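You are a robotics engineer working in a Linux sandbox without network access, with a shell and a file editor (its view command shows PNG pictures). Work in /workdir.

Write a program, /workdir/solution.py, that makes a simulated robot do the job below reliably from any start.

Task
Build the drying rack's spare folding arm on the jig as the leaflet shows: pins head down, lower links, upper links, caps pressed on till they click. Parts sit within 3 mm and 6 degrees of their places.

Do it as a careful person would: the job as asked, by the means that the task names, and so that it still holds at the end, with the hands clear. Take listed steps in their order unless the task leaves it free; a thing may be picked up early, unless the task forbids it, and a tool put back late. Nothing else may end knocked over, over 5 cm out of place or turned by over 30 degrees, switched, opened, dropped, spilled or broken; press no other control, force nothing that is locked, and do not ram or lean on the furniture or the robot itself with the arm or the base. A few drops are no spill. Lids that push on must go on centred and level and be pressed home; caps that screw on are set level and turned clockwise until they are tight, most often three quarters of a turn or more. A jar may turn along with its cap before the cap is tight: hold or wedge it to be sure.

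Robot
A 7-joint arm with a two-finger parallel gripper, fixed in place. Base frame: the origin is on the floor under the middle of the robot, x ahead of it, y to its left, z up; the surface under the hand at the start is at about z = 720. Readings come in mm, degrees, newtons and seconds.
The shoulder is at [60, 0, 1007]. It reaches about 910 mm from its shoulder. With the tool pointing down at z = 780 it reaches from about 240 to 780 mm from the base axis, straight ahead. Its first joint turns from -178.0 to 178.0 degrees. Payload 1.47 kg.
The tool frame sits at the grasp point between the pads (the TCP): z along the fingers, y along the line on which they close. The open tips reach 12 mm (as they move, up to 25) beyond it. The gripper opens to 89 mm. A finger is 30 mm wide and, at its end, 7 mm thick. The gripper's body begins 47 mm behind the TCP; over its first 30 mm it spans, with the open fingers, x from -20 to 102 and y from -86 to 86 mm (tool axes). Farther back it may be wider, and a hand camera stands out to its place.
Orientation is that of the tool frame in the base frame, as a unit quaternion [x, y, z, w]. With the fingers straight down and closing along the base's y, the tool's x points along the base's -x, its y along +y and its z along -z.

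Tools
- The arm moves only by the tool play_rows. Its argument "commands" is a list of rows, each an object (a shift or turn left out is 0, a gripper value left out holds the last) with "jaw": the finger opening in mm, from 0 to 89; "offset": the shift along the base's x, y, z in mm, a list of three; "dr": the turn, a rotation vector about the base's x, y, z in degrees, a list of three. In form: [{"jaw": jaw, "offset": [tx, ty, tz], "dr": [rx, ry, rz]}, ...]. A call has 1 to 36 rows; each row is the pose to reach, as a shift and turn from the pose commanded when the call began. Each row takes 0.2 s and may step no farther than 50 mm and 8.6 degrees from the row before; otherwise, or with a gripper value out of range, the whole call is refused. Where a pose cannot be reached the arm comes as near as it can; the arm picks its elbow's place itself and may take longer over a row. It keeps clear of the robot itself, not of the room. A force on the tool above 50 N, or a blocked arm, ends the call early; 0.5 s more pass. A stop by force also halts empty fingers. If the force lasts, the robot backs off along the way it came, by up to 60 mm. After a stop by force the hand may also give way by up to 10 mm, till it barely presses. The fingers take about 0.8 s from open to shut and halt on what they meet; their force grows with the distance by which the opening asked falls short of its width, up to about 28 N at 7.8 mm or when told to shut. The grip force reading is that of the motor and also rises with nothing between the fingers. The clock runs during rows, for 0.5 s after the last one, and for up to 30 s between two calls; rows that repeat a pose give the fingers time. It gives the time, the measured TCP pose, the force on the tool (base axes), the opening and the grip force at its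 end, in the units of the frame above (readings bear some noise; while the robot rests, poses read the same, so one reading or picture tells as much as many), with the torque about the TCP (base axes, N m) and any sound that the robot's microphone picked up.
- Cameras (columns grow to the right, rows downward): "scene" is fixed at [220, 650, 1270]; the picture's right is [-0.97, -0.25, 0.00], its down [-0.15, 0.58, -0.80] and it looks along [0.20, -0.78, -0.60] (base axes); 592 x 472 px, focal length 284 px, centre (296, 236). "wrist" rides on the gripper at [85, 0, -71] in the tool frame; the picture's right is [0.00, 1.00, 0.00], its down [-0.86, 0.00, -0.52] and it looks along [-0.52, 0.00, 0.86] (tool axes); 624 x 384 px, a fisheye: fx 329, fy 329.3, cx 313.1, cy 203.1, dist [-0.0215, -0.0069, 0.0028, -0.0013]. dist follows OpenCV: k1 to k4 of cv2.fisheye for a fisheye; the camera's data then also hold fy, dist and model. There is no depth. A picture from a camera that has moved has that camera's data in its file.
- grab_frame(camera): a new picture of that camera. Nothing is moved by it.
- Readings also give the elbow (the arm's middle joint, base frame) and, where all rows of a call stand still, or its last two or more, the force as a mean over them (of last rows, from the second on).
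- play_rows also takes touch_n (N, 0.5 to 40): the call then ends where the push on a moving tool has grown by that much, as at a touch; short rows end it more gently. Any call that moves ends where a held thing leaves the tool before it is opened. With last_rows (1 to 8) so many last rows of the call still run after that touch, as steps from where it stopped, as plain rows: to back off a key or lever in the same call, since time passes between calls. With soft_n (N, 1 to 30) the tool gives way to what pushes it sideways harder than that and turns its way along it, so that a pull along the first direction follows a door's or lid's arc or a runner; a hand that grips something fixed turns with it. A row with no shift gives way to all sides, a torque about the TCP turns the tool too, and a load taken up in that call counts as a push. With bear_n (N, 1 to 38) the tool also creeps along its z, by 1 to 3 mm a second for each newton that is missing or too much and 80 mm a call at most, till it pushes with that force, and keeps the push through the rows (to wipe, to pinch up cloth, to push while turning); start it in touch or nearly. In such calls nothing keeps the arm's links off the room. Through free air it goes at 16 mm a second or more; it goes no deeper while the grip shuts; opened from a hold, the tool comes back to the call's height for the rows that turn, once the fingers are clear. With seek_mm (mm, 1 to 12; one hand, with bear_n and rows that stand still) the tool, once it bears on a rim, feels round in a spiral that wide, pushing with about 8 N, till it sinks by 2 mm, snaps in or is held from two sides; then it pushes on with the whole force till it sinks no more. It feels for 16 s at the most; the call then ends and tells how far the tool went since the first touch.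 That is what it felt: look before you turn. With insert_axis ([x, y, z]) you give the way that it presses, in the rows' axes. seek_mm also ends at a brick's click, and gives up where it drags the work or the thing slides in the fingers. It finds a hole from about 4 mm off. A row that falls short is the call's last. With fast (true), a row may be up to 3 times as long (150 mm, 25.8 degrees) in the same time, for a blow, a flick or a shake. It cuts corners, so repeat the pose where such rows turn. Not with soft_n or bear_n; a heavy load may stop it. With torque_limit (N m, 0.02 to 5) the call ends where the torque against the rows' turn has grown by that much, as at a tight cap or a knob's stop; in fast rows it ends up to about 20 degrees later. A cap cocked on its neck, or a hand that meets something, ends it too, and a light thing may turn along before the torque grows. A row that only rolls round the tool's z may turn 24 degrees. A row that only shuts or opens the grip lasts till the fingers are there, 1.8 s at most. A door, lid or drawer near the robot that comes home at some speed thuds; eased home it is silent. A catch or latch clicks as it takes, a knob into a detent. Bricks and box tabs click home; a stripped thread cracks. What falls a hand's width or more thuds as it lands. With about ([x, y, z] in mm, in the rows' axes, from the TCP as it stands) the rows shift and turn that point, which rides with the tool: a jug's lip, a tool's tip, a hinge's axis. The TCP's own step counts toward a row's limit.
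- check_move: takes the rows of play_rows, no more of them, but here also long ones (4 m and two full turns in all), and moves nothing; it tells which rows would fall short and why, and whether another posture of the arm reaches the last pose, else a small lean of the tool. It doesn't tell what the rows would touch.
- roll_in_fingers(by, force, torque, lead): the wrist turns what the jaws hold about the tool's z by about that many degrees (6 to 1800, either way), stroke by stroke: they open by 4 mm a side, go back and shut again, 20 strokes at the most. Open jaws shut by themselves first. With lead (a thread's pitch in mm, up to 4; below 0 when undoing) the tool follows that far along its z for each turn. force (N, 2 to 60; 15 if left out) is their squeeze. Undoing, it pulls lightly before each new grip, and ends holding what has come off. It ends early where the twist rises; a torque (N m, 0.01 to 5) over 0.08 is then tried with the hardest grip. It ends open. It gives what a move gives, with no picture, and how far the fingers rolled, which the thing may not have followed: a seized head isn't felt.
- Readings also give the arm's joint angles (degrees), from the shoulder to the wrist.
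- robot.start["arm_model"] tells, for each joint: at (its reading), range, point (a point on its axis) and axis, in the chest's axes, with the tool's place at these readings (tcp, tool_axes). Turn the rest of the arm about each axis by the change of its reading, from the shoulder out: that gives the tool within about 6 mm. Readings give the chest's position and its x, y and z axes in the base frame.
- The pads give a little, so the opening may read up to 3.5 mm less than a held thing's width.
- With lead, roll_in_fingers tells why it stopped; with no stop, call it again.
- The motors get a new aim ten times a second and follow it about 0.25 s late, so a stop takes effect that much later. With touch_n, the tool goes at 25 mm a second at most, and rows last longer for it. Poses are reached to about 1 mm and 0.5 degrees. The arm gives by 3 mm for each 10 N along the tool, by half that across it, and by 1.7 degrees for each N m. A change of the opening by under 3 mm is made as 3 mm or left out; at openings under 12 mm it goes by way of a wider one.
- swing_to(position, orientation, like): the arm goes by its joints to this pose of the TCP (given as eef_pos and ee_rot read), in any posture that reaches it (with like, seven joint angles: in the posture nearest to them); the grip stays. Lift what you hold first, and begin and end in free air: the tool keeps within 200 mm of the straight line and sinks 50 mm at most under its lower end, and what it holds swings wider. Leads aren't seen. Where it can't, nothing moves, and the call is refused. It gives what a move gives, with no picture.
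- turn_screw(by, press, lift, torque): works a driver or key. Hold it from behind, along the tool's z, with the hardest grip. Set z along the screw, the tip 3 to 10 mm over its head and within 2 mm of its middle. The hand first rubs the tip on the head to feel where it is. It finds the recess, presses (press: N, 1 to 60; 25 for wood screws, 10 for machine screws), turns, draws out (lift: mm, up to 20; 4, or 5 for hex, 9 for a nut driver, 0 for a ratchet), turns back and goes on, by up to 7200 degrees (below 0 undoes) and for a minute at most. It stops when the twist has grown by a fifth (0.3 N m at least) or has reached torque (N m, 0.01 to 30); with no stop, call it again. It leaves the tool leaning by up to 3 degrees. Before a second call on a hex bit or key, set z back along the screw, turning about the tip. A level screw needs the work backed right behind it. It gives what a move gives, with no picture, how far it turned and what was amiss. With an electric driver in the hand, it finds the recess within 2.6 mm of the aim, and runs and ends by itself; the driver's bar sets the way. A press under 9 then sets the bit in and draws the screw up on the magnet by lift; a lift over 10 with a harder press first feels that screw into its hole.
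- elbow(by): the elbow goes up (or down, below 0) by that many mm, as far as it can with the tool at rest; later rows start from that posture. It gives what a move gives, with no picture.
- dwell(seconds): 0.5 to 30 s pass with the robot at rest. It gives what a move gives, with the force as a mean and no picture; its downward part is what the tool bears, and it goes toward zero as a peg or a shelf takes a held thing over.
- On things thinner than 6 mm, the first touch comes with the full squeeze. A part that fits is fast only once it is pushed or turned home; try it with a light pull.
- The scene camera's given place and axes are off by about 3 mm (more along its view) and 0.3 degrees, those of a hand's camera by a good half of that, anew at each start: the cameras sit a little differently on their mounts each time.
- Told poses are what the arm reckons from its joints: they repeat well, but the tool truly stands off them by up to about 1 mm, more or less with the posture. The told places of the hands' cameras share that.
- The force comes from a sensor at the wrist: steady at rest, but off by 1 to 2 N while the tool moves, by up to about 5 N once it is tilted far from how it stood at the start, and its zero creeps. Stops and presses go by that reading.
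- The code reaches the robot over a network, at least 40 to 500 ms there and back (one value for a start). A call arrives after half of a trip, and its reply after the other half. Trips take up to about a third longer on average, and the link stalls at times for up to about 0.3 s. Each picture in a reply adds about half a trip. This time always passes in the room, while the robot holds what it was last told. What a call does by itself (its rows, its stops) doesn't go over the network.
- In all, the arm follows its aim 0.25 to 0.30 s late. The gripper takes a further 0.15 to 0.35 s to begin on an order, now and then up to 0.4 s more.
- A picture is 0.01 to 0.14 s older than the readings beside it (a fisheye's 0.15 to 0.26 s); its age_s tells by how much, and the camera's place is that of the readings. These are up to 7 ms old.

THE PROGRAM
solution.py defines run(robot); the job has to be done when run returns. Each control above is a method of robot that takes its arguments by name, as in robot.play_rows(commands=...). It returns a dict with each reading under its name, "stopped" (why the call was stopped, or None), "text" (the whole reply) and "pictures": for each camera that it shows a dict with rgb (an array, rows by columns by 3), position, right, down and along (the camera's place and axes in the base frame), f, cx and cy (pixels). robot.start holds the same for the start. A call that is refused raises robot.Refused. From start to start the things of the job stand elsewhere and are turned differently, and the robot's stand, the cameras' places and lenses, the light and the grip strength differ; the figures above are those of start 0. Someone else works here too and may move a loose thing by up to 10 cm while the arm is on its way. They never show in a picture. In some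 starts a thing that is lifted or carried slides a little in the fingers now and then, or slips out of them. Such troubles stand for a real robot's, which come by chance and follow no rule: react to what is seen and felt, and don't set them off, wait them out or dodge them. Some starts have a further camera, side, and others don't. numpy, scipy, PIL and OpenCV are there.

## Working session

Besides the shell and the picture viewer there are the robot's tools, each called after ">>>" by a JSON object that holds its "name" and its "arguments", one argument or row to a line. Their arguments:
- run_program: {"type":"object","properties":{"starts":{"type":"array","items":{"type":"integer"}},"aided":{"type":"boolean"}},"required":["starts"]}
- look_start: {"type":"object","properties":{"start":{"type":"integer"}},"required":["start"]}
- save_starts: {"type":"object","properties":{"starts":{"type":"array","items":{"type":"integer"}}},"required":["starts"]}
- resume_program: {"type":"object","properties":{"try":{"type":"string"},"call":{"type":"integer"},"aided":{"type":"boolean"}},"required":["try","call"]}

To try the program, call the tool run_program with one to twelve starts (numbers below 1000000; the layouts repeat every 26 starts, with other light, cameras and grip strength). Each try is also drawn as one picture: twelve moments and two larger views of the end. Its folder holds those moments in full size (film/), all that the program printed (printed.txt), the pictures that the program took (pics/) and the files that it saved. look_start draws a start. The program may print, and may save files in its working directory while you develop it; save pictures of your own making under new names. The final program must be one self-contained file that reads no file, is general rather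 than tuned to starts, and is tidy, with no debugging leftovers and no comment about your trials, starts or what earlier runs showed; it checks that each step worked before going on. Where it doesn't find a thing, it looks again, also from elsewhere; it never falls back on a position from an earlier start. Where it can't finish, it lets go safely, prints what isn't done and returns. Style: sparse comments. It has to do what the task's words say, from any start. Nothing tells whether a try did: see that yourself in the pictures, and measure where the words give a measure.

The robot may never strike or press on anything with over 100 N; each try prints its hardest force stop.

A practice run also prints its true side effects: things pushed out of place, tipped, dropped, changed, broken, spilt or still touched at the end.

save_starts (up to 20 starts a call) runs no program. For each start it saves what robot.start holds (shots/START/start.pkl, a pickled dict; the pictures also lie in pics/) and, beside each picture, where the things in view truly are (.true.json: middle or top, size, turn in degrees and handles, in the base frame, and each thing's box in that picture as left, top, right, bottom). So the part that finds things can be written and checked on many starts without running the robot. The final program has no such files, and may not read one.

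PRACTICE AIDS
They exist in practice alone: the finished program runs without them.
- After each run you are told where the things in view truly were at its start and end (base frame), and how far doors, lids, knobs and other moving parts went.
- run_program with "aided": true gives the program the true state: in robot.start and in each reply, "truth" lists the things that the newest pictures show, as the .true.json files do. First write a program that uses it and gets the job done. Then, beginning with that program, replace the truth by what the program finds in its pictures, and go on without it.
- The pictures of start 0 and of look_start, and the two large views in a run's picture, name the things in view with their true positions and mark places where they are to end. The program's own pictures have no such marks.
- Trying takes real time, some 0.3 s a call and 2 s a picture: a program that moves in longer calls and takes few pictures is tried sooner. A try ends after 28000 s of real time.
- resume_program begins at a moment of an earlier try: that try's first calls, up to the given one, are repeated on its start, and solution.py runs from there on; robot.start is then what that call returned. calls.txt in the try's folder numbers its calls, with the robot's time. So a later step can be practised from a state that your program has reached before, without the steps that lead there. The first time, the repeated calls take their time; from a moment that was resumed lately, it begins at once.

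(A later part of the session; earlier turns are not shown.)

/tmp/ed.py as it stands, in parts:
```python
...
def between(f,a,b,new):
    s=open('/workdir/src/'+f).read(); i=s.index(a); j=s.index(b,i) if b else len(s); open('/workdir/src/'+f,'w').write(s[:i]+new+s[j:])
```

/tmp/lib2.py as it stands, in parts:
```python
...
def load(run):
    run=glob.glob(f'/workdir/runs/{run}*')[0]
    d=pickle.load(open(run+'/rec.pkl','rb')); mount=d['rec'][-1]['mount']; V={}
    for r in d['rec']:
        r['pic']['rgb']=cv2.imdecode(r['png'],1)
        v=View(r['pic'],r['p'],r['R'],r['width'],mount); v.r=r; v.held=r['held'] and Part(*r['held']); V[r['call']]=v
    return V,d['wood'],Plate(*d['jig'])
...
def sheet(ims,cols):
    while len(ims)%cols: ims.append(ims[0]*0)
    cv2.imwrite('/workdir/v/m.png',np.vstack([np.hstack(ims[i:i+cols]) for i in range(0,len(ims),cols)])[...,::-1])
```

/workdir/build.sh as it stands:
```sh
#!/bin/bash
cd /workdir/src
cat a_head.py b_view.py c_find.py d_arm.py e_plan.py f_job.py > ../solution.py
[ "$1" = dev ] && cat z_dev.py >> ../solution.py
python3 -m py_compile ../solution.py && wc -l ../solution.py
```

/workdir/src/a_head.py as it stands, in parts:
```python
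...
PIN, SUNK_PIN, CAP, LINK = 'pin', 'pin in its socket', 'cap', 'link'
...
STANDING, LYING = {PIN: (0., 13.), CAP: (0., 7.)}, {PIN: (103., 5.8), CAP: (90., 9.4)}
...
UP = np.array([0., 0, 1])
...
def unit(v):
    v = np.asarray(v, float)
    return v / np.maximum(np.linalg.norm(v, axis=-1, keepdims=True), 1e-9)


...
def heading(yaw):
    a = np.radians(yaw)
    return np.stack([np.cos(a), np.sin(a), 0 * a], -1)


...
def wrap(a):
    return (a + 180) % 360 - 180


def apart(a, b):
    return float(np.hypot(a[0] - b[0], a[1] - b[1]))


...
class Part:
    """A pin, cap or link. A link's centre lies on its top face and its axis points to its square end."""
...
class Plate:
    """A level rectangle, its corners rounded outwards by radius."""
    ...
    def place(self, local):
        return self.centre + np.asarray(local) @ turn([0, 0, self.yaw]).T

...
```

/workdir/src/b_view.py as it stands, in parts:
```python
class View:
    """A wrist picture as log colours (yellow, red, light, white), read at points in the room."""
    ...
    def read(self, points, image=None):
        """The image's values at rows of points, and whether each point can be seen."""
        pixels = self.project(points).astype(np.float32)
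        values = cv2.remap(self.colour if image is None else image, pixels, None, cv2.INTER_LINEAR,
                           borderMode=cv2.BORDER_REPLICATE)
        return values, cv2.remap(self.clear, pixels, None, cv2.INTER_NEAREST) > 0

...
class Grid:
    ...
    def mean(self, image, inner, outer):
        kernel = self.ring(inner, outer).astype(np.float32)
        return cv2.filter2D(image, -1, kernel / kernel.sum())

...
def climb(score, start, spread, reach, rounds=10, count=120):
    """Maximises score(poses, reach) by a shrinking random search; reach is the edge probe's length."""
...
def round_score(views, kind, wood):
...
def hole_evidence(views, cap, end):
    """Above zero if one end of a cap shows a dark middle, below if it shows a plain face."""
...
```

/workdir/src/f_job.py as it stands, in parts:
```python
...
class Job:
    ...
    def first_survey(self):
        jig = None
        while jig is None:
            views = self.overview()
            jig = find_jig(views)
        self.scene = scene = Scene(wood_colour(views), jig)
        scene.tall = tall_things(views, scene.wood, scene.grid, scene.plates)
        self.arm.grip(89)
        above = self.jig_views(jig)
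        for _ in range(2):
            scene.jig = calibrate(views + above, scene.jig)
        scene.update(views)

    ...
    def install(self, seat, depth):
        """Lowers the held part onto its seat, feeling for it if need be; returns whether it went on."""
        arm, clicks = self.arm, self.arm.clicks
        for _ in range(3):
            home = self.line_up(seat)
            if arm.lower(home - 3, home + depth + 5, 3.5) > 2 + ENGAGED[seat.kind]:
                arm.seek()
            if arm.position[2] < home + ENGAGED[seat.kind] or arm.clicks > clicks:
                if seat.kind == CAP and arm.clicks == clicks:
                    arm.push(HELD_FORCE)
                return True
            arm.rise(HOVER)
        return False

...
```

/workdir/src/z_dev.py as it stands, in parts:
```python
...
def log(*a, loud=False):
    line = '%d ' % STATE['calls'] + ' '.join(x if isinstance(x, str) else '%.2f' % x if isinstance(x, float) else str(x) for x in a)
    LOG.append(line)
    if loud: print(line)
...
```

View /workdir/v/m.png

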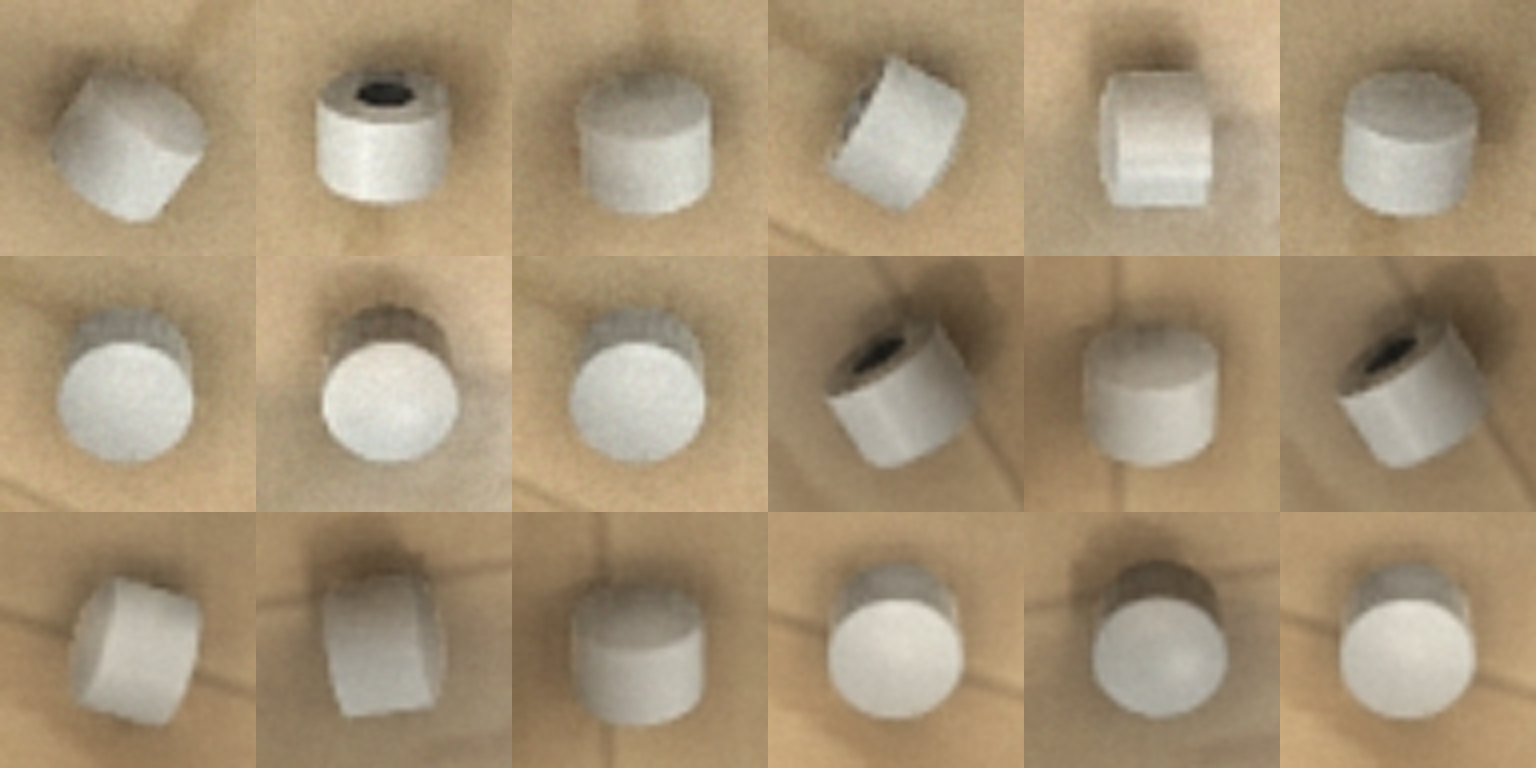

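```bash
cd /workdir && export OMP_NUM_THREADS=1 && cat > /tmp/t21.py <<'E'
exec(open('/workdir/lib2.py').read())
import re,itertools
def unevenness(views, cap):
    total=0;parts=[]
    for view in views:
        sight = unit(view.eye - cap.centre)
        facing = sight @ cap.axis
        near = unit(sight - facing * cap.axis + 1e-6)
        phi = np.radians(np.arange(-180, 180, 22.5))[:, None]
        radial = np.cos(phi) * near + np.sin(phi) * np.cross(cap.axis, near)
        face = view.read(cap.centre + 7 * np.sign(facing) * cap.axis + np.array([6, 7.5])[:, None, None] * radial)[0][..., 2]
        side = view.read(cap.centre + np.linspace(-4.5, 4.5, 5)[:, None, None] * cap.axis + 9.4 * radial[6:11])[0][..., 2]
        a,b=face.std(),side.std(0).mean()
        w=abs(facing)**2
        parts.append((round(float(a),2),round(float(b),2)))
        total+=w*a+(1-w)*b
    return total/len(views),parts
def cands(views, kind, near, wood, levels):
    score, rng = round_score(views, kind, wood), np.random.default_rng(0)
    fits = []
    for (tilt, height), count, tries, trust in ((STANDING[kind], 500, 1, 1), (LYING[kind], 2000, 3, 1),((50, 13), 1500, 2, .88)):
        def posed(x):
            return np.c_[x[:, :3], heading(x[:, 3]) * np.sin(np.radians(tilt)) + UP * np.cos(np.radians(tilt))]
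        x = np.c_[near[:2] + rng.normal(size=(count, 2)) * 5, rng.choice(levels, count) + height, rng.uniform(0, 360, count)]
        x = x[np.argsort(-score(posed(x), 2.5))]
        these=[]
        for _ in range(tries):
            best, value = climb(lambda y, reach: score(posed(y), reach), x[0], [2, 2, 2, 12], (2.2, .7), 10, 80)
            these.append((value * trust, posed(best[None])[0]))
            x = x[abs(wrap(x[:, 3] - x[0, 3])) > 35]
        v,p=max(these,key=lambda f:f[0]); fits.append(Part(kind,p[:3],unit(p[3:]),v))
    return fits
for run in sys.argv[1:]:
    V,wood,jig=load(run); last=0
    for l in open(glob.glob(f'/workdir/runs/{run}*')[0]+'/log.txt'):
        c=int(l.split()[0])
        if 'inspect cap' in l and 'GONE' not in l:
            xyz=np.array(re.search(r'\[(.*?)\]',l).group(1).split(),float)
            vs=[v for k,v in V.items() if last<k<=c and not v.held and apart(v.tcp,xyz)<40][-3:]
            T=re.search(r' T(\d+)',l).group(1)
            lev=[round(xyz[2]-(7 if ' t0 ' in l or ' t180' in l else 9.4))]
            for sub in [vs]+[[v] for v in vs[-1:]]:
                f=cands(sub,CAP,xyz,wood,lev)
                print(run[-7:],c,'T',T,len(sub),' | '.join('%.2f u%.3f'%(p.score,unevenness(sub,p)[0]) for p in f),unevenness(sub,f[0])[1],unevenness(sub,f[1])[1])
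        if 'take' in l or 'aside' in l: last=c
E
python3 /tmp/t21.py 022_start21 022_start15 > /tmp/o1.txt & python3 /tmp/t21.py 022_start16 022_start6 > /tmp/o2.txt; wait; cat /tmp/o1.txt /tmp/o2.txt | cut -c1-170
```

```text
start21 313 T 0 2 0.51 u0.071 | 0.31 u0.080 | 0.28 u0.167 [(0.09, 0.04), (0.07, 0.05)] [(0.24, 0.04), (0.32, 0.03)]
start21 313 T 0 1 0.45 u0.064 | 0.26 u0.067 | 0.33 u0.071 [(0.07, 0.06)] [(0.36, 0.05)]
start21 340 T 0 2 0.52 u0.049 | 0.30 u0.071 | 0.31 u0.129 [(0.04, 0.05), (0.06, 0.07)] [(0.2, 0.02), (0.35, 0.05)]
start21 340 T 0 1 0.45 u0.059 | 0.27 u0.047 | 0.33 u0.060 [(0.06, 0.06)] [(0.32, 0.03)]
start21 388 T 86 2 0.33 u0.156 | 0.41 u0.026 | 0.33 u0.101 [(0.15, 0.13), (0.19, 0.06)] [(0.03, 0.02), (0.13, 0.01)]
start21 388 T 86 1 0.37 u0.164 | 0.42 u0.036 | 0.32 u0.198 [(0.19, 0.06)] [(0.13, 0.02)]
start21 409 T 86 3 0.34 u0.123 | 0.34 u0.044 | 0.26 u0.205 [(0.12, 0.09), (0.14, 0.15), (0.13, 0.07)] [(0.15, 0.02), (0.17, 0.01), (0.14, 0.01)]
start21 409 T 86 1 0.39 u0.113 | 0.37 u0.042 | 0.34 u0.204 [(0.13, 0.08)] [(0.14, 0.01)]
start21 457 T 86 3 0.25 u0.102 | 0.35 u0.021 | 0.18 u0.129 [(0.13, 0.11), (0.08, 0.08), (0.11, 0.05)] [(0.16, 0.01), (0.11, 0.01), (0.11, 0.01)]
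start21 457 T 86 1 0.44 u0.099 | 0.43 u0.033 | 0.39 u0.186 [(0.12, 0.05)] [(0.1, 0.01)]
start21 477 T 0 2 0.47 u0.051 | 0.26 u0.077 | 0.26 u0.130 [(0.07, 0.03), (0.03, 0.08)] [(0.21, 0.04), (0.33, 0.03)]
start21 477 T 0 1 0.39 u0.040 | 0.23 u0.046 | 0.31 u0.024 [(0.03, 0.08)] [(0.29, 0.03)]
start21 525 T 0 3 0.53 u0.061 | 0.30 u0.085 | 0.28 u0.323 [(0.04, 0.13), (0.08, 0.07), (0.03, 0.15)] [(0.44, 0.04), (0.29, 0.03), (0.47, 0.06)]
start21 525 T 0 1 0.52 u0.049 | 0.41 u0.086 | 0.36 u0.030 [(0.03, 0.14)] [(0.42, 0.02)]
start15 281 T 0 2 0.65 u0.055 | 0.42 u0.093 | 0.36 u0.192 [(0.03, 0.06), (0.06, 0.09)] [(0.28, 0.01), (0.38, 0.05)]
start15 281 T 0 1 0.60 u0.069 | 0.38 u0.119 | 0.41 u0.417 [(0.06, 0.08)] [(0.38, 0.05)]
start15 307 T 0 2 0.61 u0.071 | 0.42 u0.100 | 0.37 u0.142 [(0.05, 0.04), (0.08, 0.14)] [(0.21, 0.05), (0.38, 0.05)]
start15 307 T 0 1 0.53 u0.096 | 0.42 u0.117 | 0.40 u0.410 [(0.08, 0.16)] [(0.37, 0.04)]
start15 332 T 0 2 0.52 u0.045 | 0.30 u0.078 | 0.29 u0.201 [(0.03, 0.08), (0.04, 0.07)] [(0.33, 0.03), (0.27, 0.03)]
start15 332 T 0 1 0.52 u0.065 | 0.39 u0.072 | 0.38 u0.260 [(0.04, 0.15)] [(0.27, 0.02)]
start15 359 T 86 2 0.40 u0.195 | 0.44 u0.064 | 0.37 u0.226 [(0.17, 0.1), (0.22, 0.3)] [(0.17, 0.01), (0.37, 0.01)]
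start15 359 T 86 1 0.44 u0.231 | 0.42 u0.094 | 0.33 u0.339 [(0.21, 0.29)] [(0.37, 0.01)]
start15 370 T 86 2 0.36 u0.205 | 0.41 u0.038 | 0.27 u0.281 [(0.26, 0.17), (0.17, 0.01)] [(0.28, 0.02), (0.08, 0.01)]
start15 370 T 86 1 0.41 u0.131 | 0.42 u0.012 | 0.27 u0.102 [(0.13, 0.01)] [(0.08, 0.01)]
start15 388 T 86 2 0.30 u0.150 | 0.29 u0.045 | 0.26 u0.275 [(0.19, 0.14), (0.14, 0.07)] [(0.12, 0.02), (0.17, 0.02)]
start15 388 T 86 1 0.37 u0.116 | 0.35 u0.051 | 0.33 u0.214 [(0.13, 0.08)] [(0.16, 0.01)]
start15 436 T 86 3 0.29 u0.120 | 0.35 u0.022 | 0.24 u0.130 [(0.13, 0.15), (0.1, 0.09), (0.15, 0.07)] [(0.06, 0.01), (0.14, 0.01), (0.14, 0.01)]
start15 436 T 86 1 0.37 u0.125 | 0.37 u0.041 | 0.32 u0.211 [(0.14, 0.08)] [(0.14, 0.01)]
start15 454 T 0 2 0.48 u0.045 | 0.25 u0.070 | 0.28 u0.134 [(0.06, 0.05), (0.03, 0.06)] [(0.21, 0.04), (0.29, 0.04)]
start15 454 T 0 1 0.41 u0.037 | 0.23 u0.061 | 0.33 u0.029 [(0.03, 0.07)] [(0.3, 0.04)]
start16 257 T 0 2 0.65 u0.059 | 0.42 u0.090 | 0.36 u0.227 [(0.04, 0.09), (0.06, 0.09)] [(0.35, 0.01), (0.38, 0.03)]
start16 257 T 0 1 0.63 u0.068 | 0.43 u0.110 | 0.43 u0.382 [(0.06, 0.09)] [(0.38, 0.03)]
start16 304 T 0 2 0.65 u0.075 | 0.43 u0.101 | 0.37 u0.172 [(0.07, 0.07), (0.07, 0.1)] [(0.25, 0.05), (0.38, 0.04)]
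start16 304 T 0 1 0.63 u0.077 | 0.44 u0.114 | 0.43 u0.420 [(0.07, 0.1)] [(0.38, 0.04)]
start16 330 T 0 2 0.64 u0.058 | 0.42 u0.075 | 0.35 u0.180 [(0.03, 0.07), (0.08, 0.06)] [(0.28, 0.02), (0.27, 0.03)]
start16 330 T 0 1 0.66 u0.073 | 0.47 u0.081 | 0.48 u0.235 [(0.08, 0.06)] [(0.29, 0.02)]
start16 379 T 87 3 0.35 u0.161 | 0.43 u0.033 | 0.31 u0.144 [(0.14, 0.11), (0.27, 0.23), (0.1, 0.07)] [(0.12, 0.02), (0.42, 0.02), (0.16, 0.01)]
start16 379 T 87 1 0.46 u0.094 | 0.41 u0.047 | 0.39 u0.265 [(0.1, 0.07)] [(0.17, 0.01)]
start16 399 T 0 2 0.44 u0.062 | 0.24 u0.082 | 0.23 u0.167 [(0.05, 0.05), (0.08, 0.06)] [(0.23, 0.02), (0.3, 0.08)]
start16 399 T 0 1 0.38 u0.074 | 0.22 u0.075 | 0.31 u0.065 [(0.08, 0.05)] [(0.26, 0.06)]
_start6 263 T 0 2 0.49 u0.088 | 0.28 u0.091 | 0.29 u0.144 [(0.09, 0.05), (0.1, 0.07)] [(0.18, 0.06), (0.3, 0.06)]
_start6 263 T 0 1 0.42 u0.090 | 0.26 u0.097 | 0.31 u0.107 [(0.1, 0.05)] [(0.28, 0.05)]
_start6 311 T 0 2 0.64 u0.072 | 0.42 u0.073 | 0.36 u0.153 [(0.07, 0.09), (0.06, 0.11)] [(0.22, 0.02), (0.29, 0.03)]
_start6 311 T 0 1 0.65 u0.070 | 0.49 u0.072 | 0.47 u0.278 [(0.06, 0.11)] [(0.29, 0.01)]
_start6 339 T 0 2 0.48 u0.103 | 0.29 u0.102 | 0.29 u0.250 [(0.1, 0.2), (0.08, 0.12)] [(0.33, 0.02), (0.45, 0.09)]
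_start6 339 T 0 1 0.46 u0.082 | 0.28 u0.103 | 0.34 u0.062 [(0.08, 0.1)] [(0.4, 0.08)]
_start6 386 T 0 2 0.52 u0.069 | 0.34 u0.094 | 0.33 u0.255 [(0.02, 0.14), (0.07, 0.19)] [(0.35, 0.04), (0.47, 0.03)]
_start6 386 T 0 1 0.54 u0.089 | 0.39 u0.095 | 0.37 u0.388 [(0.07, 0.19)] [(0.47, 0.02)]
```

```bash
cd /workdir && cat > /tmp/e1.py <<'E'
from ed import *
between('b_view.py','''    value, pose = max(fits, key=lambda fit: fit[0])
''','''def hole_evidence''','''    parts = [Part(kind, pose[:3], unit(pose[3:]), value) for value, pose in fits]
    part = max(parts, key=lambda part: part.score - (unevenness(views, part) if kind == CAP else 0))
    if kind == CAP and hole_evidence(views, part, 1) > hole_evidence(views, part, -1):
        part.axis = -part.axis
    return part


def unevenness(views, cap):
    """How much the light varies over a cap's face and along its wall, where a true pose shows hardly any change."""
    phi, total = np.radians(np.arange(-180, 180, 22.5))[:, None], 0.
    for view in views:
        sight = unit(view.eye - cap.centre)
        facing = sight @ cap.axis
        near = unit(sight - facing * cap.axis + 1e-6)
        radial = np.cos(phi) * near + np.sin(phi) * np.cross(cap.axis, near)
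        face, _ = view.read(cap.centre + 7 * np.sign(facing) * cap.axis + np.multiply.outer([6, 7.5], radial))
        wall, _ = view.read(cap.centre + np.outer(np.linspace(-4.5, 4.5, 5), cap.axis)[:, None] + 9.4 * radial[6:11])
        total += facing ** 2 * face[..., 2].std() + (1 - facing ** 2) * wall[..., 2].std(0).mean()
    return total / len(views)


''')
E
cat ed.py; PYTHONPATH=/workdir python3 /tmp/e1.py; grep -n -A22 "parts = \[Part(kind, pose" src/b_view.py; sed -n 1,60p runs/022_start16/log.txt | cut -c1-170 | sed -n 24,48p; grep -n -B3 -A8 "^364" runs/022_start15/log.txt | cut -c1-170
```

```text
def sub(f,a,b):
    s=open('/workdir/src/'+f).read(); assert s.count(a)==1,(f,a,s.count(a)); open('/workdir/src/'+f,'w').write(s.replace(a,b))
def between(f,a,b,new):
    s=open('/workdir/src/'+f).read(); i=s.index(a); j=s.index(b,i) if b else len(s); open('/workdir/src/'+f,'w').write(s[:i]+new+s[j:])
227:    parts = [Part(kind, pose[:3], unit(pose[3:]), value) for value, pose in fits]
228-    part = max(parts, key=lambda part: part.score - (unevenness(views, part) if kind == CAP else 0))
229-    if kind == CAP and hole_evidence(views, part, 1) > hole_evidence(views, part, -1):
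230-        part.axis = -part.axis
231-    return part
232-
233-
234-def unevenness(views, cap):
235-    """How much the light varies over a cap's face and along its wall, where a true pose shows hardly any change."""
236-    phi, total = np.radians(np.arange(-180, 180, 22.5))[:, None], 0.
237-    for view in views:
238-        sight = unit(view.eye - cap.centre)
239-        facing = sight @ cap.axis
240-        near = unit(sight - facing * cap.axis + 1e-6)
241-        radial = np.cos(phi) * near + np.sin(phi) * np.cross(cap.axis, near)
242-        face, _ = view.read(cap.centre + 7 * np.sign(facing) * cap.axis + np.multiply.outer([6, 7.5], radial))
243-        wall, _ = view.read(cap.centre + np.outer(np.linspace(-4.5, 4.5, 5), cap.axis)[:, None] + 9.4 * radial[6:11])
244-        total += facing ** 2 * face[..., 2].std() + (1 - facing ** 2) * wall[..., 2].std(0).mean()
245-    return total / len(views)
246-
247-
248-def hole_evidence(views, cap, end):
249-    """Above zero if one end of a cap shows a dark middle, below if it shows a plain face."""
75   take pin 7.50 [-0.2 -0.  22.7]
78   held pin true-prior [ 0.5 -0.5 -0.1] after [ 0.5 -0.5 -0.1] tilt 0
78   jig [0.  0.1] 0.1 1
81   lower 778.70 short 2.70 F [0.2 0.  0. ]
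81   install pin True
89   verify pin True
97 inspect pin [584.5 393.7 742. ] t0 y0 s0.54 (err [-0.5 -0.3  0. ] T0) cost 0/0 yaw 0 z 764.0 open 26 ready
100   lower 764.00 short -0.20 F [0.2 0.2 0. ]
104   take pin 26.10 None
110 inspect pin [ 502.6 -429.   742. ] t0 y0 s0.41 (err [-0.4 -0.   0. ] T0) cost 0/0 yaw 320 z 764.0 open 26 ready
113   lower 764.00 short 0.20 F [0.5 0.  0.4]
116   take pin 7.50 [-0.1  0.  22.4]
119   held pin true-prior [ 0.2 -0.3 -0.4] after [ 0.2 -0.3 -0.4] tilt 0
119   jig [-0.1 -0.2] -0.0 1
122   lower 778.40 short 3.00 F [0.4 0.1 0.8]
122   install pin True
130   verify pin True
139 inspect pin [570.3 342.7 742. ] t0 y0 s0.55 (err [-0.7 -0.3  0. ] T0) cost 0/0 yaw 330 z 764.0 open 26 ready
142   lower 764.00 short 0.40 F [0.3 0.4 0.4]
145   take pin 8.10 [ 0.1  0.  22.4]
148   held pin true-prior [ 0.5 -0.4 -0.3] after [ 0.5 -0.4 -0.3] tilt 0
148   jig [ 0.2 -0.2] 0.2 1
151   lower 778.40 short 2.80 F [0.3 0.  0.6]
151   install pin True
159   verify pin True
113-350   install cap True
114-359 inspect cap [571.8  89.9 729.4] t90 y-97 s0.44 (err [1.8 0.9 0.4] T86) cost 53/44 yaw 83 z 753.2 open 36 tilted
115-362   lower 753.18 short 2.72 F [-0.6  0.3  0.3]
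116:364   take cap 35.50 None
117-370 inspect cap [571.9  90.4 729.4] t90 y-98 s0.41 (err [1.9 1.4 0.4] T86) cost 54/44 yaw -98 z 753.2 open 36 tilted
118-373   lower 753.18 short 0.22 F [-0.5  0.  -0.3]
119-376   take cap 18.40 [-12.1  -0.   22. ]
120-376   aside cap tilt 45.00 [382.  -83.  753.5]
121-379   lower 748.53 short 4.47 F [-0.5  0.3  0.1]
122-388 inspect cap [382.2 -90.  727. ] t0 y0 s0.31 (err [ 1.2  1.  -2. ] T86) cost 0/0 yaw 270 z 748.0 open 34 ready
123-391   lower 748.00 short 0.40 F [-0.5 -0.2  0. ]
124-394   take cap 18.80 [-0.1  0.  21.4]
```

```bash
cd /workdir && python3 - <<'E'
from ed import *
sub('f_job.py','''        for _ in range(3):
            home = self.line_up''','''        for _ in range(2):
            home = self.line_up''')
E
./build.sh dev
```

```text
1440 ../solution.py
```

>>> {"name": "run_program", "arguments": {
  "starts": [64,60,56,76,53,61,65,72],
  "aided": true
}}

```text
start 64: the program ran to its end; ended at 904 s after 489 calls; force stops 0; side effects: none; picture: runs/023_start64/film.png
truly, at the start (base frame, mm): pivot pin middle [476.0, 239.0, 742.0], turned 94.0 degrees; pivot pin middle [534.0, 328.0, 742.0], turned 137.0 degrees; pivot pin middle [416.0, -234.0, 733.0], turned 8.0 degrees; pivot pin middle [638.0, -150.0, 726.0], turned 126.0 degrees; flat link middle [603.0, 322.0, 743.0], turned -97.0 degrees; flat link middle [579.0, -289.0, 743.0], turned -96.0 degrees; flat link middle [658.0, 316.0, 743.0], turned -97.0 degrees; flat link middle [633.0, -294.0, 743.0], turned -96.0 degrees; pin cap middle [481.0, 302.0, 736.0], turned -84.0 degrees; pin cap middle [445.0, 357.0, 727.0], turned 26.0 degrees; pin cap middle [478.0, -381.0, 736.0], turned -45.0 degrees; pin cap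 middle [384.0, -297.0, 727.0], turned 166.0 degrees; blue parts board middle [559.0, -287.0, 730.0], turned -96.0 degrees; link jig middle [538.0, 20.0, 736.0], turned -90.0 degrees
truly, at the end (base frame, mm): flat link middle [538.0, -40.0, 754.0], turned -48.0 degrees; flat link middle [539.0, 80.0, 754.0], turned -47.0 degrees; flat link middle [538.0, -40.0, 759.0], turned -133.0 degrees; flat link middle [539.0, 80.0, 759.0], turned -133.0 degrees; pin cap middle [538.0, 80.0, 770.0], turned -112.0 degrees; pin cap middle [538.0, -40.0, 770.0], turned -14.0 degrees; pin cap middle [484.0, 20.0, 770.0], turned -5.0 degrees; pin cap middle [593.0, 20.0, 770.0], turned -167.0 degrees; link jig middle [538.0, 20.0, 736.0], turned -90.0 degrees; blue parts board middle [559.0, -287.0, 730.0], turned -96.0 degrees; green parts board middle [583.0, 325.0, 730.0], turned -97.0 degrees
77   take pin 26.10 None
256   held link true-prior [0.1 0.2 3.1] after [ 1.5  0.2 -0.8] tilt 3
256   SLID [-1.4  0.   3.9] 1.27
301 STOP stopped in row 1: the held thing left the tool; the commanded pose is now the measured one [ 384.5 -297.5  767.9]
301 DROPPED at [ 384.5 -297.5  767.9]
371   press_home True
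416   press_home True
487   press_home True
calls 489 robot s 904.0 real s 1188 asides 3

start 60: the program ran to its end; ended at 734 s after 420 calls; force stops 0; side effects: none; picture: runs/023_start60/film.png
truly, at the start (base frame, mm): pivot pin middle [436.0, 343.0, 726.0], turned 88.0 degrees; pivot pin middle [548.0, 493.0, 733.0], turned 91.0 degrees; pivot pin middle [476.0, -363.0, 726.0], turned 18.0 degrees; pivot pin middle [524.0, -350.0, 733.0], turned -96.0 degrees; flat link middle [578.0, 365.0, 743.0], turned -90.0 degrees; flat link middle [578.0, -225.0, 743.0], turned -90.0 degrees; flat link middle [633.0, 365.0, 743.0], turned -90.0 degrees; flat link middle [633.0, -225.0, 743.0], turned -90.0 degrees; pin cap middle [485.0, 410.0, 736.0], turned -22.0 degrees; pin cap middle [446.0, 393.0, 727.0], turned -122.0 degrees; pin cap middle [462.0, -204.0, 736.0], turned -57.0 degrees; pin cap middle [494.0, -266.0, 736.0], turned 144.0 degrees; link jig middle [538.0, 70.0, 736.0], turned -90.0 degrees; blue parts board middle [558.0, -225.0, 730.0], turned -90.0 degrees; green parts board middle [558.0, 365.0, 730.0], turned -90.0 degrees
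truly, at the end (base frame, mm): flat link middle [539.0, 10.0, 759.0], turned -133.0 degrees; flat link middle [538.0, 130.0, 754.0], turned -47.0 degrees; flat link middle [538.0, 10.0, 754.0], turned -48.0 degrees; flat link middle [539.0, 130.0, 759.0], turned -132.0 degrees; pin cap middle [539.0, 10.0, 770.0], turned -64.0 degrees; pin cap middle [483.0, 70.0, 770.0], turned -117.0 degrees; pin cap middle [594.0, 70.0, 770.0], turned -37.0 degrees; pin cap middle [539.0, 130.0, 770.0], turned 172.0 degrees; link jig middle [538.0, 70.0, 736.0], turned -90.0 degrees; green parts board middle [558.0, 365.0, 730.0], turned -90.0 degrees; blue parts board middle [558.0, -225.0, 730.0], turned -90.0 degrees
374   press_home True
417   press_home True
calls 419 robot s 733.9 real s 951 asides 2

start 56: the program ran to its end; ended at 797 s after 458 calls; force stops 0; side effects: none; picture: runs/023_start56/film.png
truly, at the start (base frame, mm): pivot pin middle [460.0, 322.0, 742.0], turned -51.0 degrees; pivot pin middle [528.0, 462.0, 726.0], turned 0.0 degrees; pivot pin middle [544.0, -242.0, 742.0], turned -149.0 degrees; pivot pin middle [672.0, -316.0, 733.0], turned 59.0 degrees; flat link middle [578.0, 315.0, 743.0], turned -90.0 degrees; flat link middle [578.0, -275.0, 743.0], turned -90.0 degrees; flat link middle [633.0, 315.0, 743.0], turned -90.0 degrees; flat link middle [633.0, -275.0, 743.0], turned -90.0 degrees; pin cap middle [656.0, 166.0, 727.0], turned -24.0 degrees; pin cap middle [444.0, 414.0, 727.0], turned 24.0 degrees; pin cap middle [380.0, -324.0, 727.0], turned 38.0 degrees; pin cap middle [390.0, -237.0, 727.0], turned 69.0 degrees; green parts board middle [558.0, 315.0, 730.0], turned -90.0 degrees; blue t-shirt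 middle [589.0, 613.0, 752.0], its own corners (two of the hem, then the upper outer ends) [[593.0, 534.0, 721.0], [585.0, 606.0, 721.0], [687.0, 662.0, 721.0], [512.0, 558.0, 721.0]], the middle of its top edge [611.0, 697.0, 725.0], 20% lying open
truly, at the end (base frame, mm): flat link middle [538.0, -40.0, 754.0], turned -48.0 degrees; flat link middle [538.0, 80.0, 754.0], turned -47.0 degrees; flat link middle [539.0, -40.0, 759.0], turned -132.0 degrees; flat link middle [538.0, 80.0, 759.0], turned -132.0 degrees; pin cap middle [593.0, 20.0, 770.0], turned 68.0 degrees; pin cap middle [484.0, 20.0, 770.0], turned 73.0 degrees; pin cap middle [538.0, -40.0, 770.0], turned 77.0 degrees; pin cap middle [538.0, 80.0, 770.0], turned 99.0 degrees; link jig middle [538.0, 20.0, 736.0], turned -90.0 degrees; green parts board middle [558.0, 315.0, 730.0], turned -90.0 degrees; blue parts board middle [558.0, -275.0, 730.0], turned -90.0 degrees
358   press_home True
423   take cap 34.00 None
calls 457 robot s 797.1 real s 935 asides 4

start 76: the program ran to its end; ended at 742 s after 412 calls; force stops 0; side effects: none; picture: runs/023_start76/film.png
truly, at the start (base frame, mm): pivot pin middle [475.0, 439.0, 733.0], turned 8.0 degrees; pivot pin middle [445.0, 205.0, 733.0], turned 154.0 degrees; pivot pin middle [505.0, -260.0, 742.0], turned 134.0 degrees; pivot pin middle [689.0, -361.0, 726.0], turned 41.0 degrees; flat link middle [578.0, 315.0, 743.0], turned -90.0 degrees; flat link middle [578.0, -275.0, 743.0], turned -90.0 degrees; flat link middle [633.0, 315.0, 743.0], turned -90.0 degrees; flat link middle [633.0, -275.0, 743.0], turned -90.0 degrees; pin cap middle [542.0, 299.0, 736.0], turned 155.0 degrees; pin cap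 middle [484.0, 283.0, 736.0], turned 45.0 degrees; pin cap middle [440.0, -387.0, 727.0], turned 101.0 degrees; pin cap middle [464.0, -245.0, 736.0], turned 55.0 degrees; link jig middle [538.0, 20.0, 736.0], turned -90.0 degrees; green parts board middle [558.0, 315.0, 730.0], turned -90.0 degrees
truly, at the end (base frame, mm): flat link middle [538.0, -40.0, 754.0], turned -47.0 degrees; flat link middle [539.0, 80.0, 754.0], turned -48.0 degrees; flat link middle [539.0, -40.0, 759.0], turned -133.0 degrees; flat link middle [539.0, 80.0, 759.0], turned -132.0 degrees; pin cap middle [484.0, 20.0, 770.0], turned 162.0 degrees; pin cap middle [539.0, 80.0, 770.0], turned 19.0 degrees; pin cap middle [539.0, -40.0, 770.0], turned 92.0 degrees; pin cap middle [593.0, 20.0, 770.0], turned 85.0 degrees; link jig middle [538.0, 20.0, 736.0], turned -90.0 degrees; green parts board middle [558.0, 315.0, 730.0], turned -90.0 degrees; blue parts board middle [558.0, -275.0, 730.0], turned -90.0 degrees
325   press_home True
338   take cap 34.00 None
382   press_home True
calls 412 robot s 741.9 real s 937 asides 1

start 53: the program ran to its end; ended at 707 s after 404 calls; force stops 0; side effects: none; picture: runs/023_start53/film.png
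truly, at the start (base frame, mm): pivot pin middle [604.0, 141.0, 733.0], turned -179.0 degrees; pivot pin middle [446.0, 148.0, 733.0], turned -174.0 degrees; pivot pin middle [496.0, -414.0, 742.0], turned 20.0 degrees; pivot pin middle [445.0, -217.0, 733.0], turned -7.0 degrees; flat link middle [578.0, 265.0, 743.0], turned -90.0 degrees; flat link middle [578.0, -325.0, 743.0], turned -90.0 degrees; flat link middle [633.0, 265.0, 743.0], turned -90.0 degrees; flat link middle [633.0, -325.0, 743.0], turned -90.0 degrees; pin cap middle [445.0, 231.0, 727.0], turned 127.0 degrees; pin cap middle [483.0, 300.0, 736.0], turned -5.0 degrees; pin cap middle [430.0, -298.0, 727.0], turned -164.0 degrees; pin cap middle [388.0, -345.0, 727.0], turned 167.0 degrees; link jig middle [538.0, -30.0, 736.0], turned -90.0 degrees; green parts board middle [558.0, 265.0, 730.0], turned -90.0 degrees
truly, at the end (base frame, mm): flat link middle [539.0, -90.0, 754.0], turned -47.0 degrees; flat link middle [538.0, 30.0, 754.0], turned -47.0 degrees; flat link middle [539.0, -90.0, 759.0], turned -133.0 degrees; flat link middle [538.0, 30.0, 759.0], turned -133.0 degrees; pin cap middle [484.0, -30.0, 770.0], turned 125.0 degrees; pin cap middle [538.0, 30.0, 770.0], turned -33.0 degrees; pin cap middle [593.0, -30.0, 770.0], turned 112.0 degrees; pin cap middle [539.0, -90.0, 770.0], turned 74.0 degrees; link jig middle [538.0, -30.0, 736.0], turned -90.0 degrees; blue parts board middle [558.0, -325.0, 730.0], turned -90.0 degrees; green parts board middle [558.0, 265.0, 730.0], turned -90.0 degrees
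229   held link true-prior [0.2 0.6 3.1] after [ 1.4  0.6 -1. ] tilt 4
229   SLID [-1.2  0.   4.1] 2.96
345   press_home True
calls 404 robot s 706.8 real s 916 asides 2

start 61: the program ran to its end; ended at 729 s after 416 calls; force stops 0; side effects: none; picture: runs/023_start61/film.png
truly, at the start (base frame, mm): pivot pin middle [667.0, 192.0, 733.0], turned -125.0 degrees; pivot pin middle [466.0, 253.0, 742.0], turned 101.0 degrees; pivot pin middle [444.0, -285.0, 733.0], turned 40.0 degrees; pivot pin middle [672.0, -325.0, 733.0], turned 83.0 degrees; flat link middle [572.0, 329.0, 743.0], turned -84.0 degrees; flat link middle [578.0, -275.0, 743.0], turned -90.0 degrees; flat link middle [627.0, 335.0, 743.0], turned -84.0 degrees; flat link middle [633.0, -275.0, 743.0], turned -90.0 degrees; pin cap middle [476.0, 218.0, 736.0], turned -98.0 degrees; pin cap middle [534.0, 251.0, 736.0], turned 60.0 degrees; pin cap middle [503.0, -303.0, 736.0], turned -90.0 degrees; pin cap middle [470.0, -418.0, 727.0], turned -9.0 degrees; link jig middle [538.0, 20.0, 736.0], turned -90.0 degrees; green parts board middle [552.0, 327.0, 730.0], turned -84.0 degrees
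truly, at the end (base frame, mm): flat link middle [538.0, -40.0, 754.0], turned -47.0 degrees; flat link middle [538.0, 80.0, 754.0], turned -48.0 degrees; flat link middle [539.0, -40.0, 759.0], turned -132.0 degrees; flat link middle [538.0, 80.0, 759.0], turned -133.0 degrees; pin cap middle [594.0, 20.0, 770.0], turned -115.0 degrees; pin cap middle [539.0, 80.0, 770.0], turned 29.0 degrees; pin cap middle [538.0, -40.0, 770.0], turned -64.0 degrees; pin cap middle [484.0, 20.0, 770.0], turned 68.0 degrees; link jig middle [538.0, 20.0, 736.0], turned -90.0 degrees; blue parts board middle [558.0, -275.0, 730.0], turned -90.0 degrees; green parts board middle [552.0, 327.0, 730.0], turned -84.0 degrees
306   press_home True
351   press_home True
calls 416 robot s 728.7 real s 973 asides 2

start 65: the program ran to its end; ended at 786 s after 400 calls; force stops 0; side effects: none; picture: runs/023_start65/film.png
truly, at the start (base frame, mm): pivot pin middle [458.0, 281.0, 726.0], turned 89.0 degrees; pivot pin middle [558.0, 246.0, 742.0], turned -37.0 degrees; pivot pin middle [511.0, -290.0, 742.0], turned 38.0 degrees; pivot pin middle [541.0, -171.0, 742.0], turned -62.0 degrees; flat link middle [602.0, 315.0, 743.0], turned -95.0 degrees; flat link middle [578.0, -275.0, 743.0], turned -90.0 degrees; flat link middle [657.0, 311.0, 743.0], turned -95.0 degrees; flat link middle [633.0, -275.0, 743.0], turned -90.0 degrees; pin cap middle [520.0, 477.0, 727.0], turned 101.0 degrees; pin cap middle [505.0, 221.0, 736.0], turned -177.0 degrees; pin cap middle [409.0, -359.0, 727.0], turned 14.0 degrees; pin cap middle [519.0, -349.0, 736.0], turned -47.0 degrees; green parts board middle [583.0, 317.0, 730.0], turned -95.0 degrees
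truly, at the end (base frame, mm): flat link middle [538.0, -40.0, 754.0], turned -48.0 degrees; flat link middle [538.0, 80.0, 754.0], turned -47.0 degrees; flat link middle [539.0, -40.0, 759.0], turned -133.0 degrees; flat link middle [538.0, 80.0, 759.0], turned -132.0 degrees; pin cap middle [539.0, -40.0, 770.0], turned -112.0 degrees; pin cap middle [593.0, 20.0, 770.0], turned 162.0 degrees; pin cap middle [483.0, 20.0, 770.0], turned 54.0 degrees; pin cap middle [538.0, 80.0, 770.0], turned -21.0 degrees; link jig middle [538.0, 20.0, 736.0], turned -90.0 degrees; blue parts board middle [558.0, -275.0, 730.0], turned -90.0 degrees; green parts board middle [583.0, 317.0, 730.0], turned -95.0 degrees
223   SLID [-1.7 -0.   1.5] 4.89
calls 400 robot s 785.5 real s 937 asides 3

start 72: the program ran to its end; ended at 696 s after 414 calls; force stops 0; side effects: none; picture: runs/023_start72/film.png
truly, at the start (base frame, mm): pivot pin middle [493.0, 344.0, 733.0], turned -114.0 degrees; pivot pin middle [585.0, 255.0, 742.0], turned -15.0 degrees; pivot pin middle [528.0, -396.0, 733.0], turned 117.0 degrees; pivot pin middle [570.0, -170.0, 742.0], turned -165.0 degrees; flat link middle [628.0, 315.0, 743.0], turned -90.0 degrees; flat link middle [621.0, -268.0, 743.0], turned -89.0 degrees; flat link middle [683.0, 315.0, 743.0], turned -90.0 degrees; flat link middle [676.0, -268.0, 743.0], turned -89.0 degrees; pin cap middle [581.0, 444.0, 727.0], turned -57.0 degrees; pin cap middle [510.0, 282.0, 736.0], turned 173.0 degrees; pin cap middle [487.0, -350.0, 729.0], turned -78.0 degrees; pin cap middle [413.0, -300.0, 727.0], turned 29.0 degrees; link jig middle [588.0, 20.0, 736.0], turned -90.0 degrees; green parts board middle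 [608.0, 315.0, 730.0], turned -90.0 degrees
truly, at the end (base frame, mm): flat link middle [589.0, -40.0, 754.0], turned -47.0 degrees; flat link middle [588.0, 80.0, 754.0], turned -47.0 degrees; flat link middle [589.0, -40.0, 759.0], turned -133.0 degrees; flat link middle [589.0, 80.0, 759.0], turned -133.0 degrees; pin cap middle [533.0, 20.0, 770.0], turned 30.0 degrees; pin cap middle [644.0, 20.0, 770.0], turned 143.0 degrees; pin cap middle [588.0, -40.0, 770.0], turned 47.0 degrees; pin cap middle [589.0, 80.0, 770.0], turned -61.0 degrees; link jig middle [588.0, 20.0, 736.0], turned -90.0 degrees; blue parts board middle [601.0, -269.0, 730.0], turned -89.0 degrees; green parts board middle [608.0, 315.0, 730.0], turned -90.0 degrees
363   press_home True
412   press_home True
calls 414 robot s 695.7 real s 929 asides 1
```

```bash
cd /workdir && export OMP_NUM_THREADS=1 && cat > /tmp/t22.py <<'E'
exec(open('/workdir/lib2.py').read())
ims=[]
for run in sorted(glob.glob('/workdir/runs/02[23]_*')):
    run=run.split('/')[-1]
    d=pickle.load(open(f'/workdir/runs/{run}/rec.pkl','rb')); mount=d['rec'][-1]['mount']; jig=Plate(*d['jig'])
    r=[r for r in d['rec'] if abs(r['p'][2]-850)<3][1]
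    r['pic']['rgb']=cv2.imdecode(r['png'],1)
    v=View(r['pic'],r['p'],r['R'],r['width'],mount)
    xs,ys=np.meshgrid(np.arange(85,-85,-.9),np.arange(155,-155,-.9),indexing='ij')
    pts=jig.place(np.dstack([xs,ys,0*xs-14]))
    im,_=v.read(pts,r['pic']['rgb'].astype(np.float32))
    im=np.clip(im*1.8,0,255).astype(np.uint8)
    cv2.putText(im,run[4:],(5,14),0,.45,(255,255,0),1)
    ims.append(im)
sheet(ims,3)
E
python3 /tmp/t22.py
```

```text
(no output)
```

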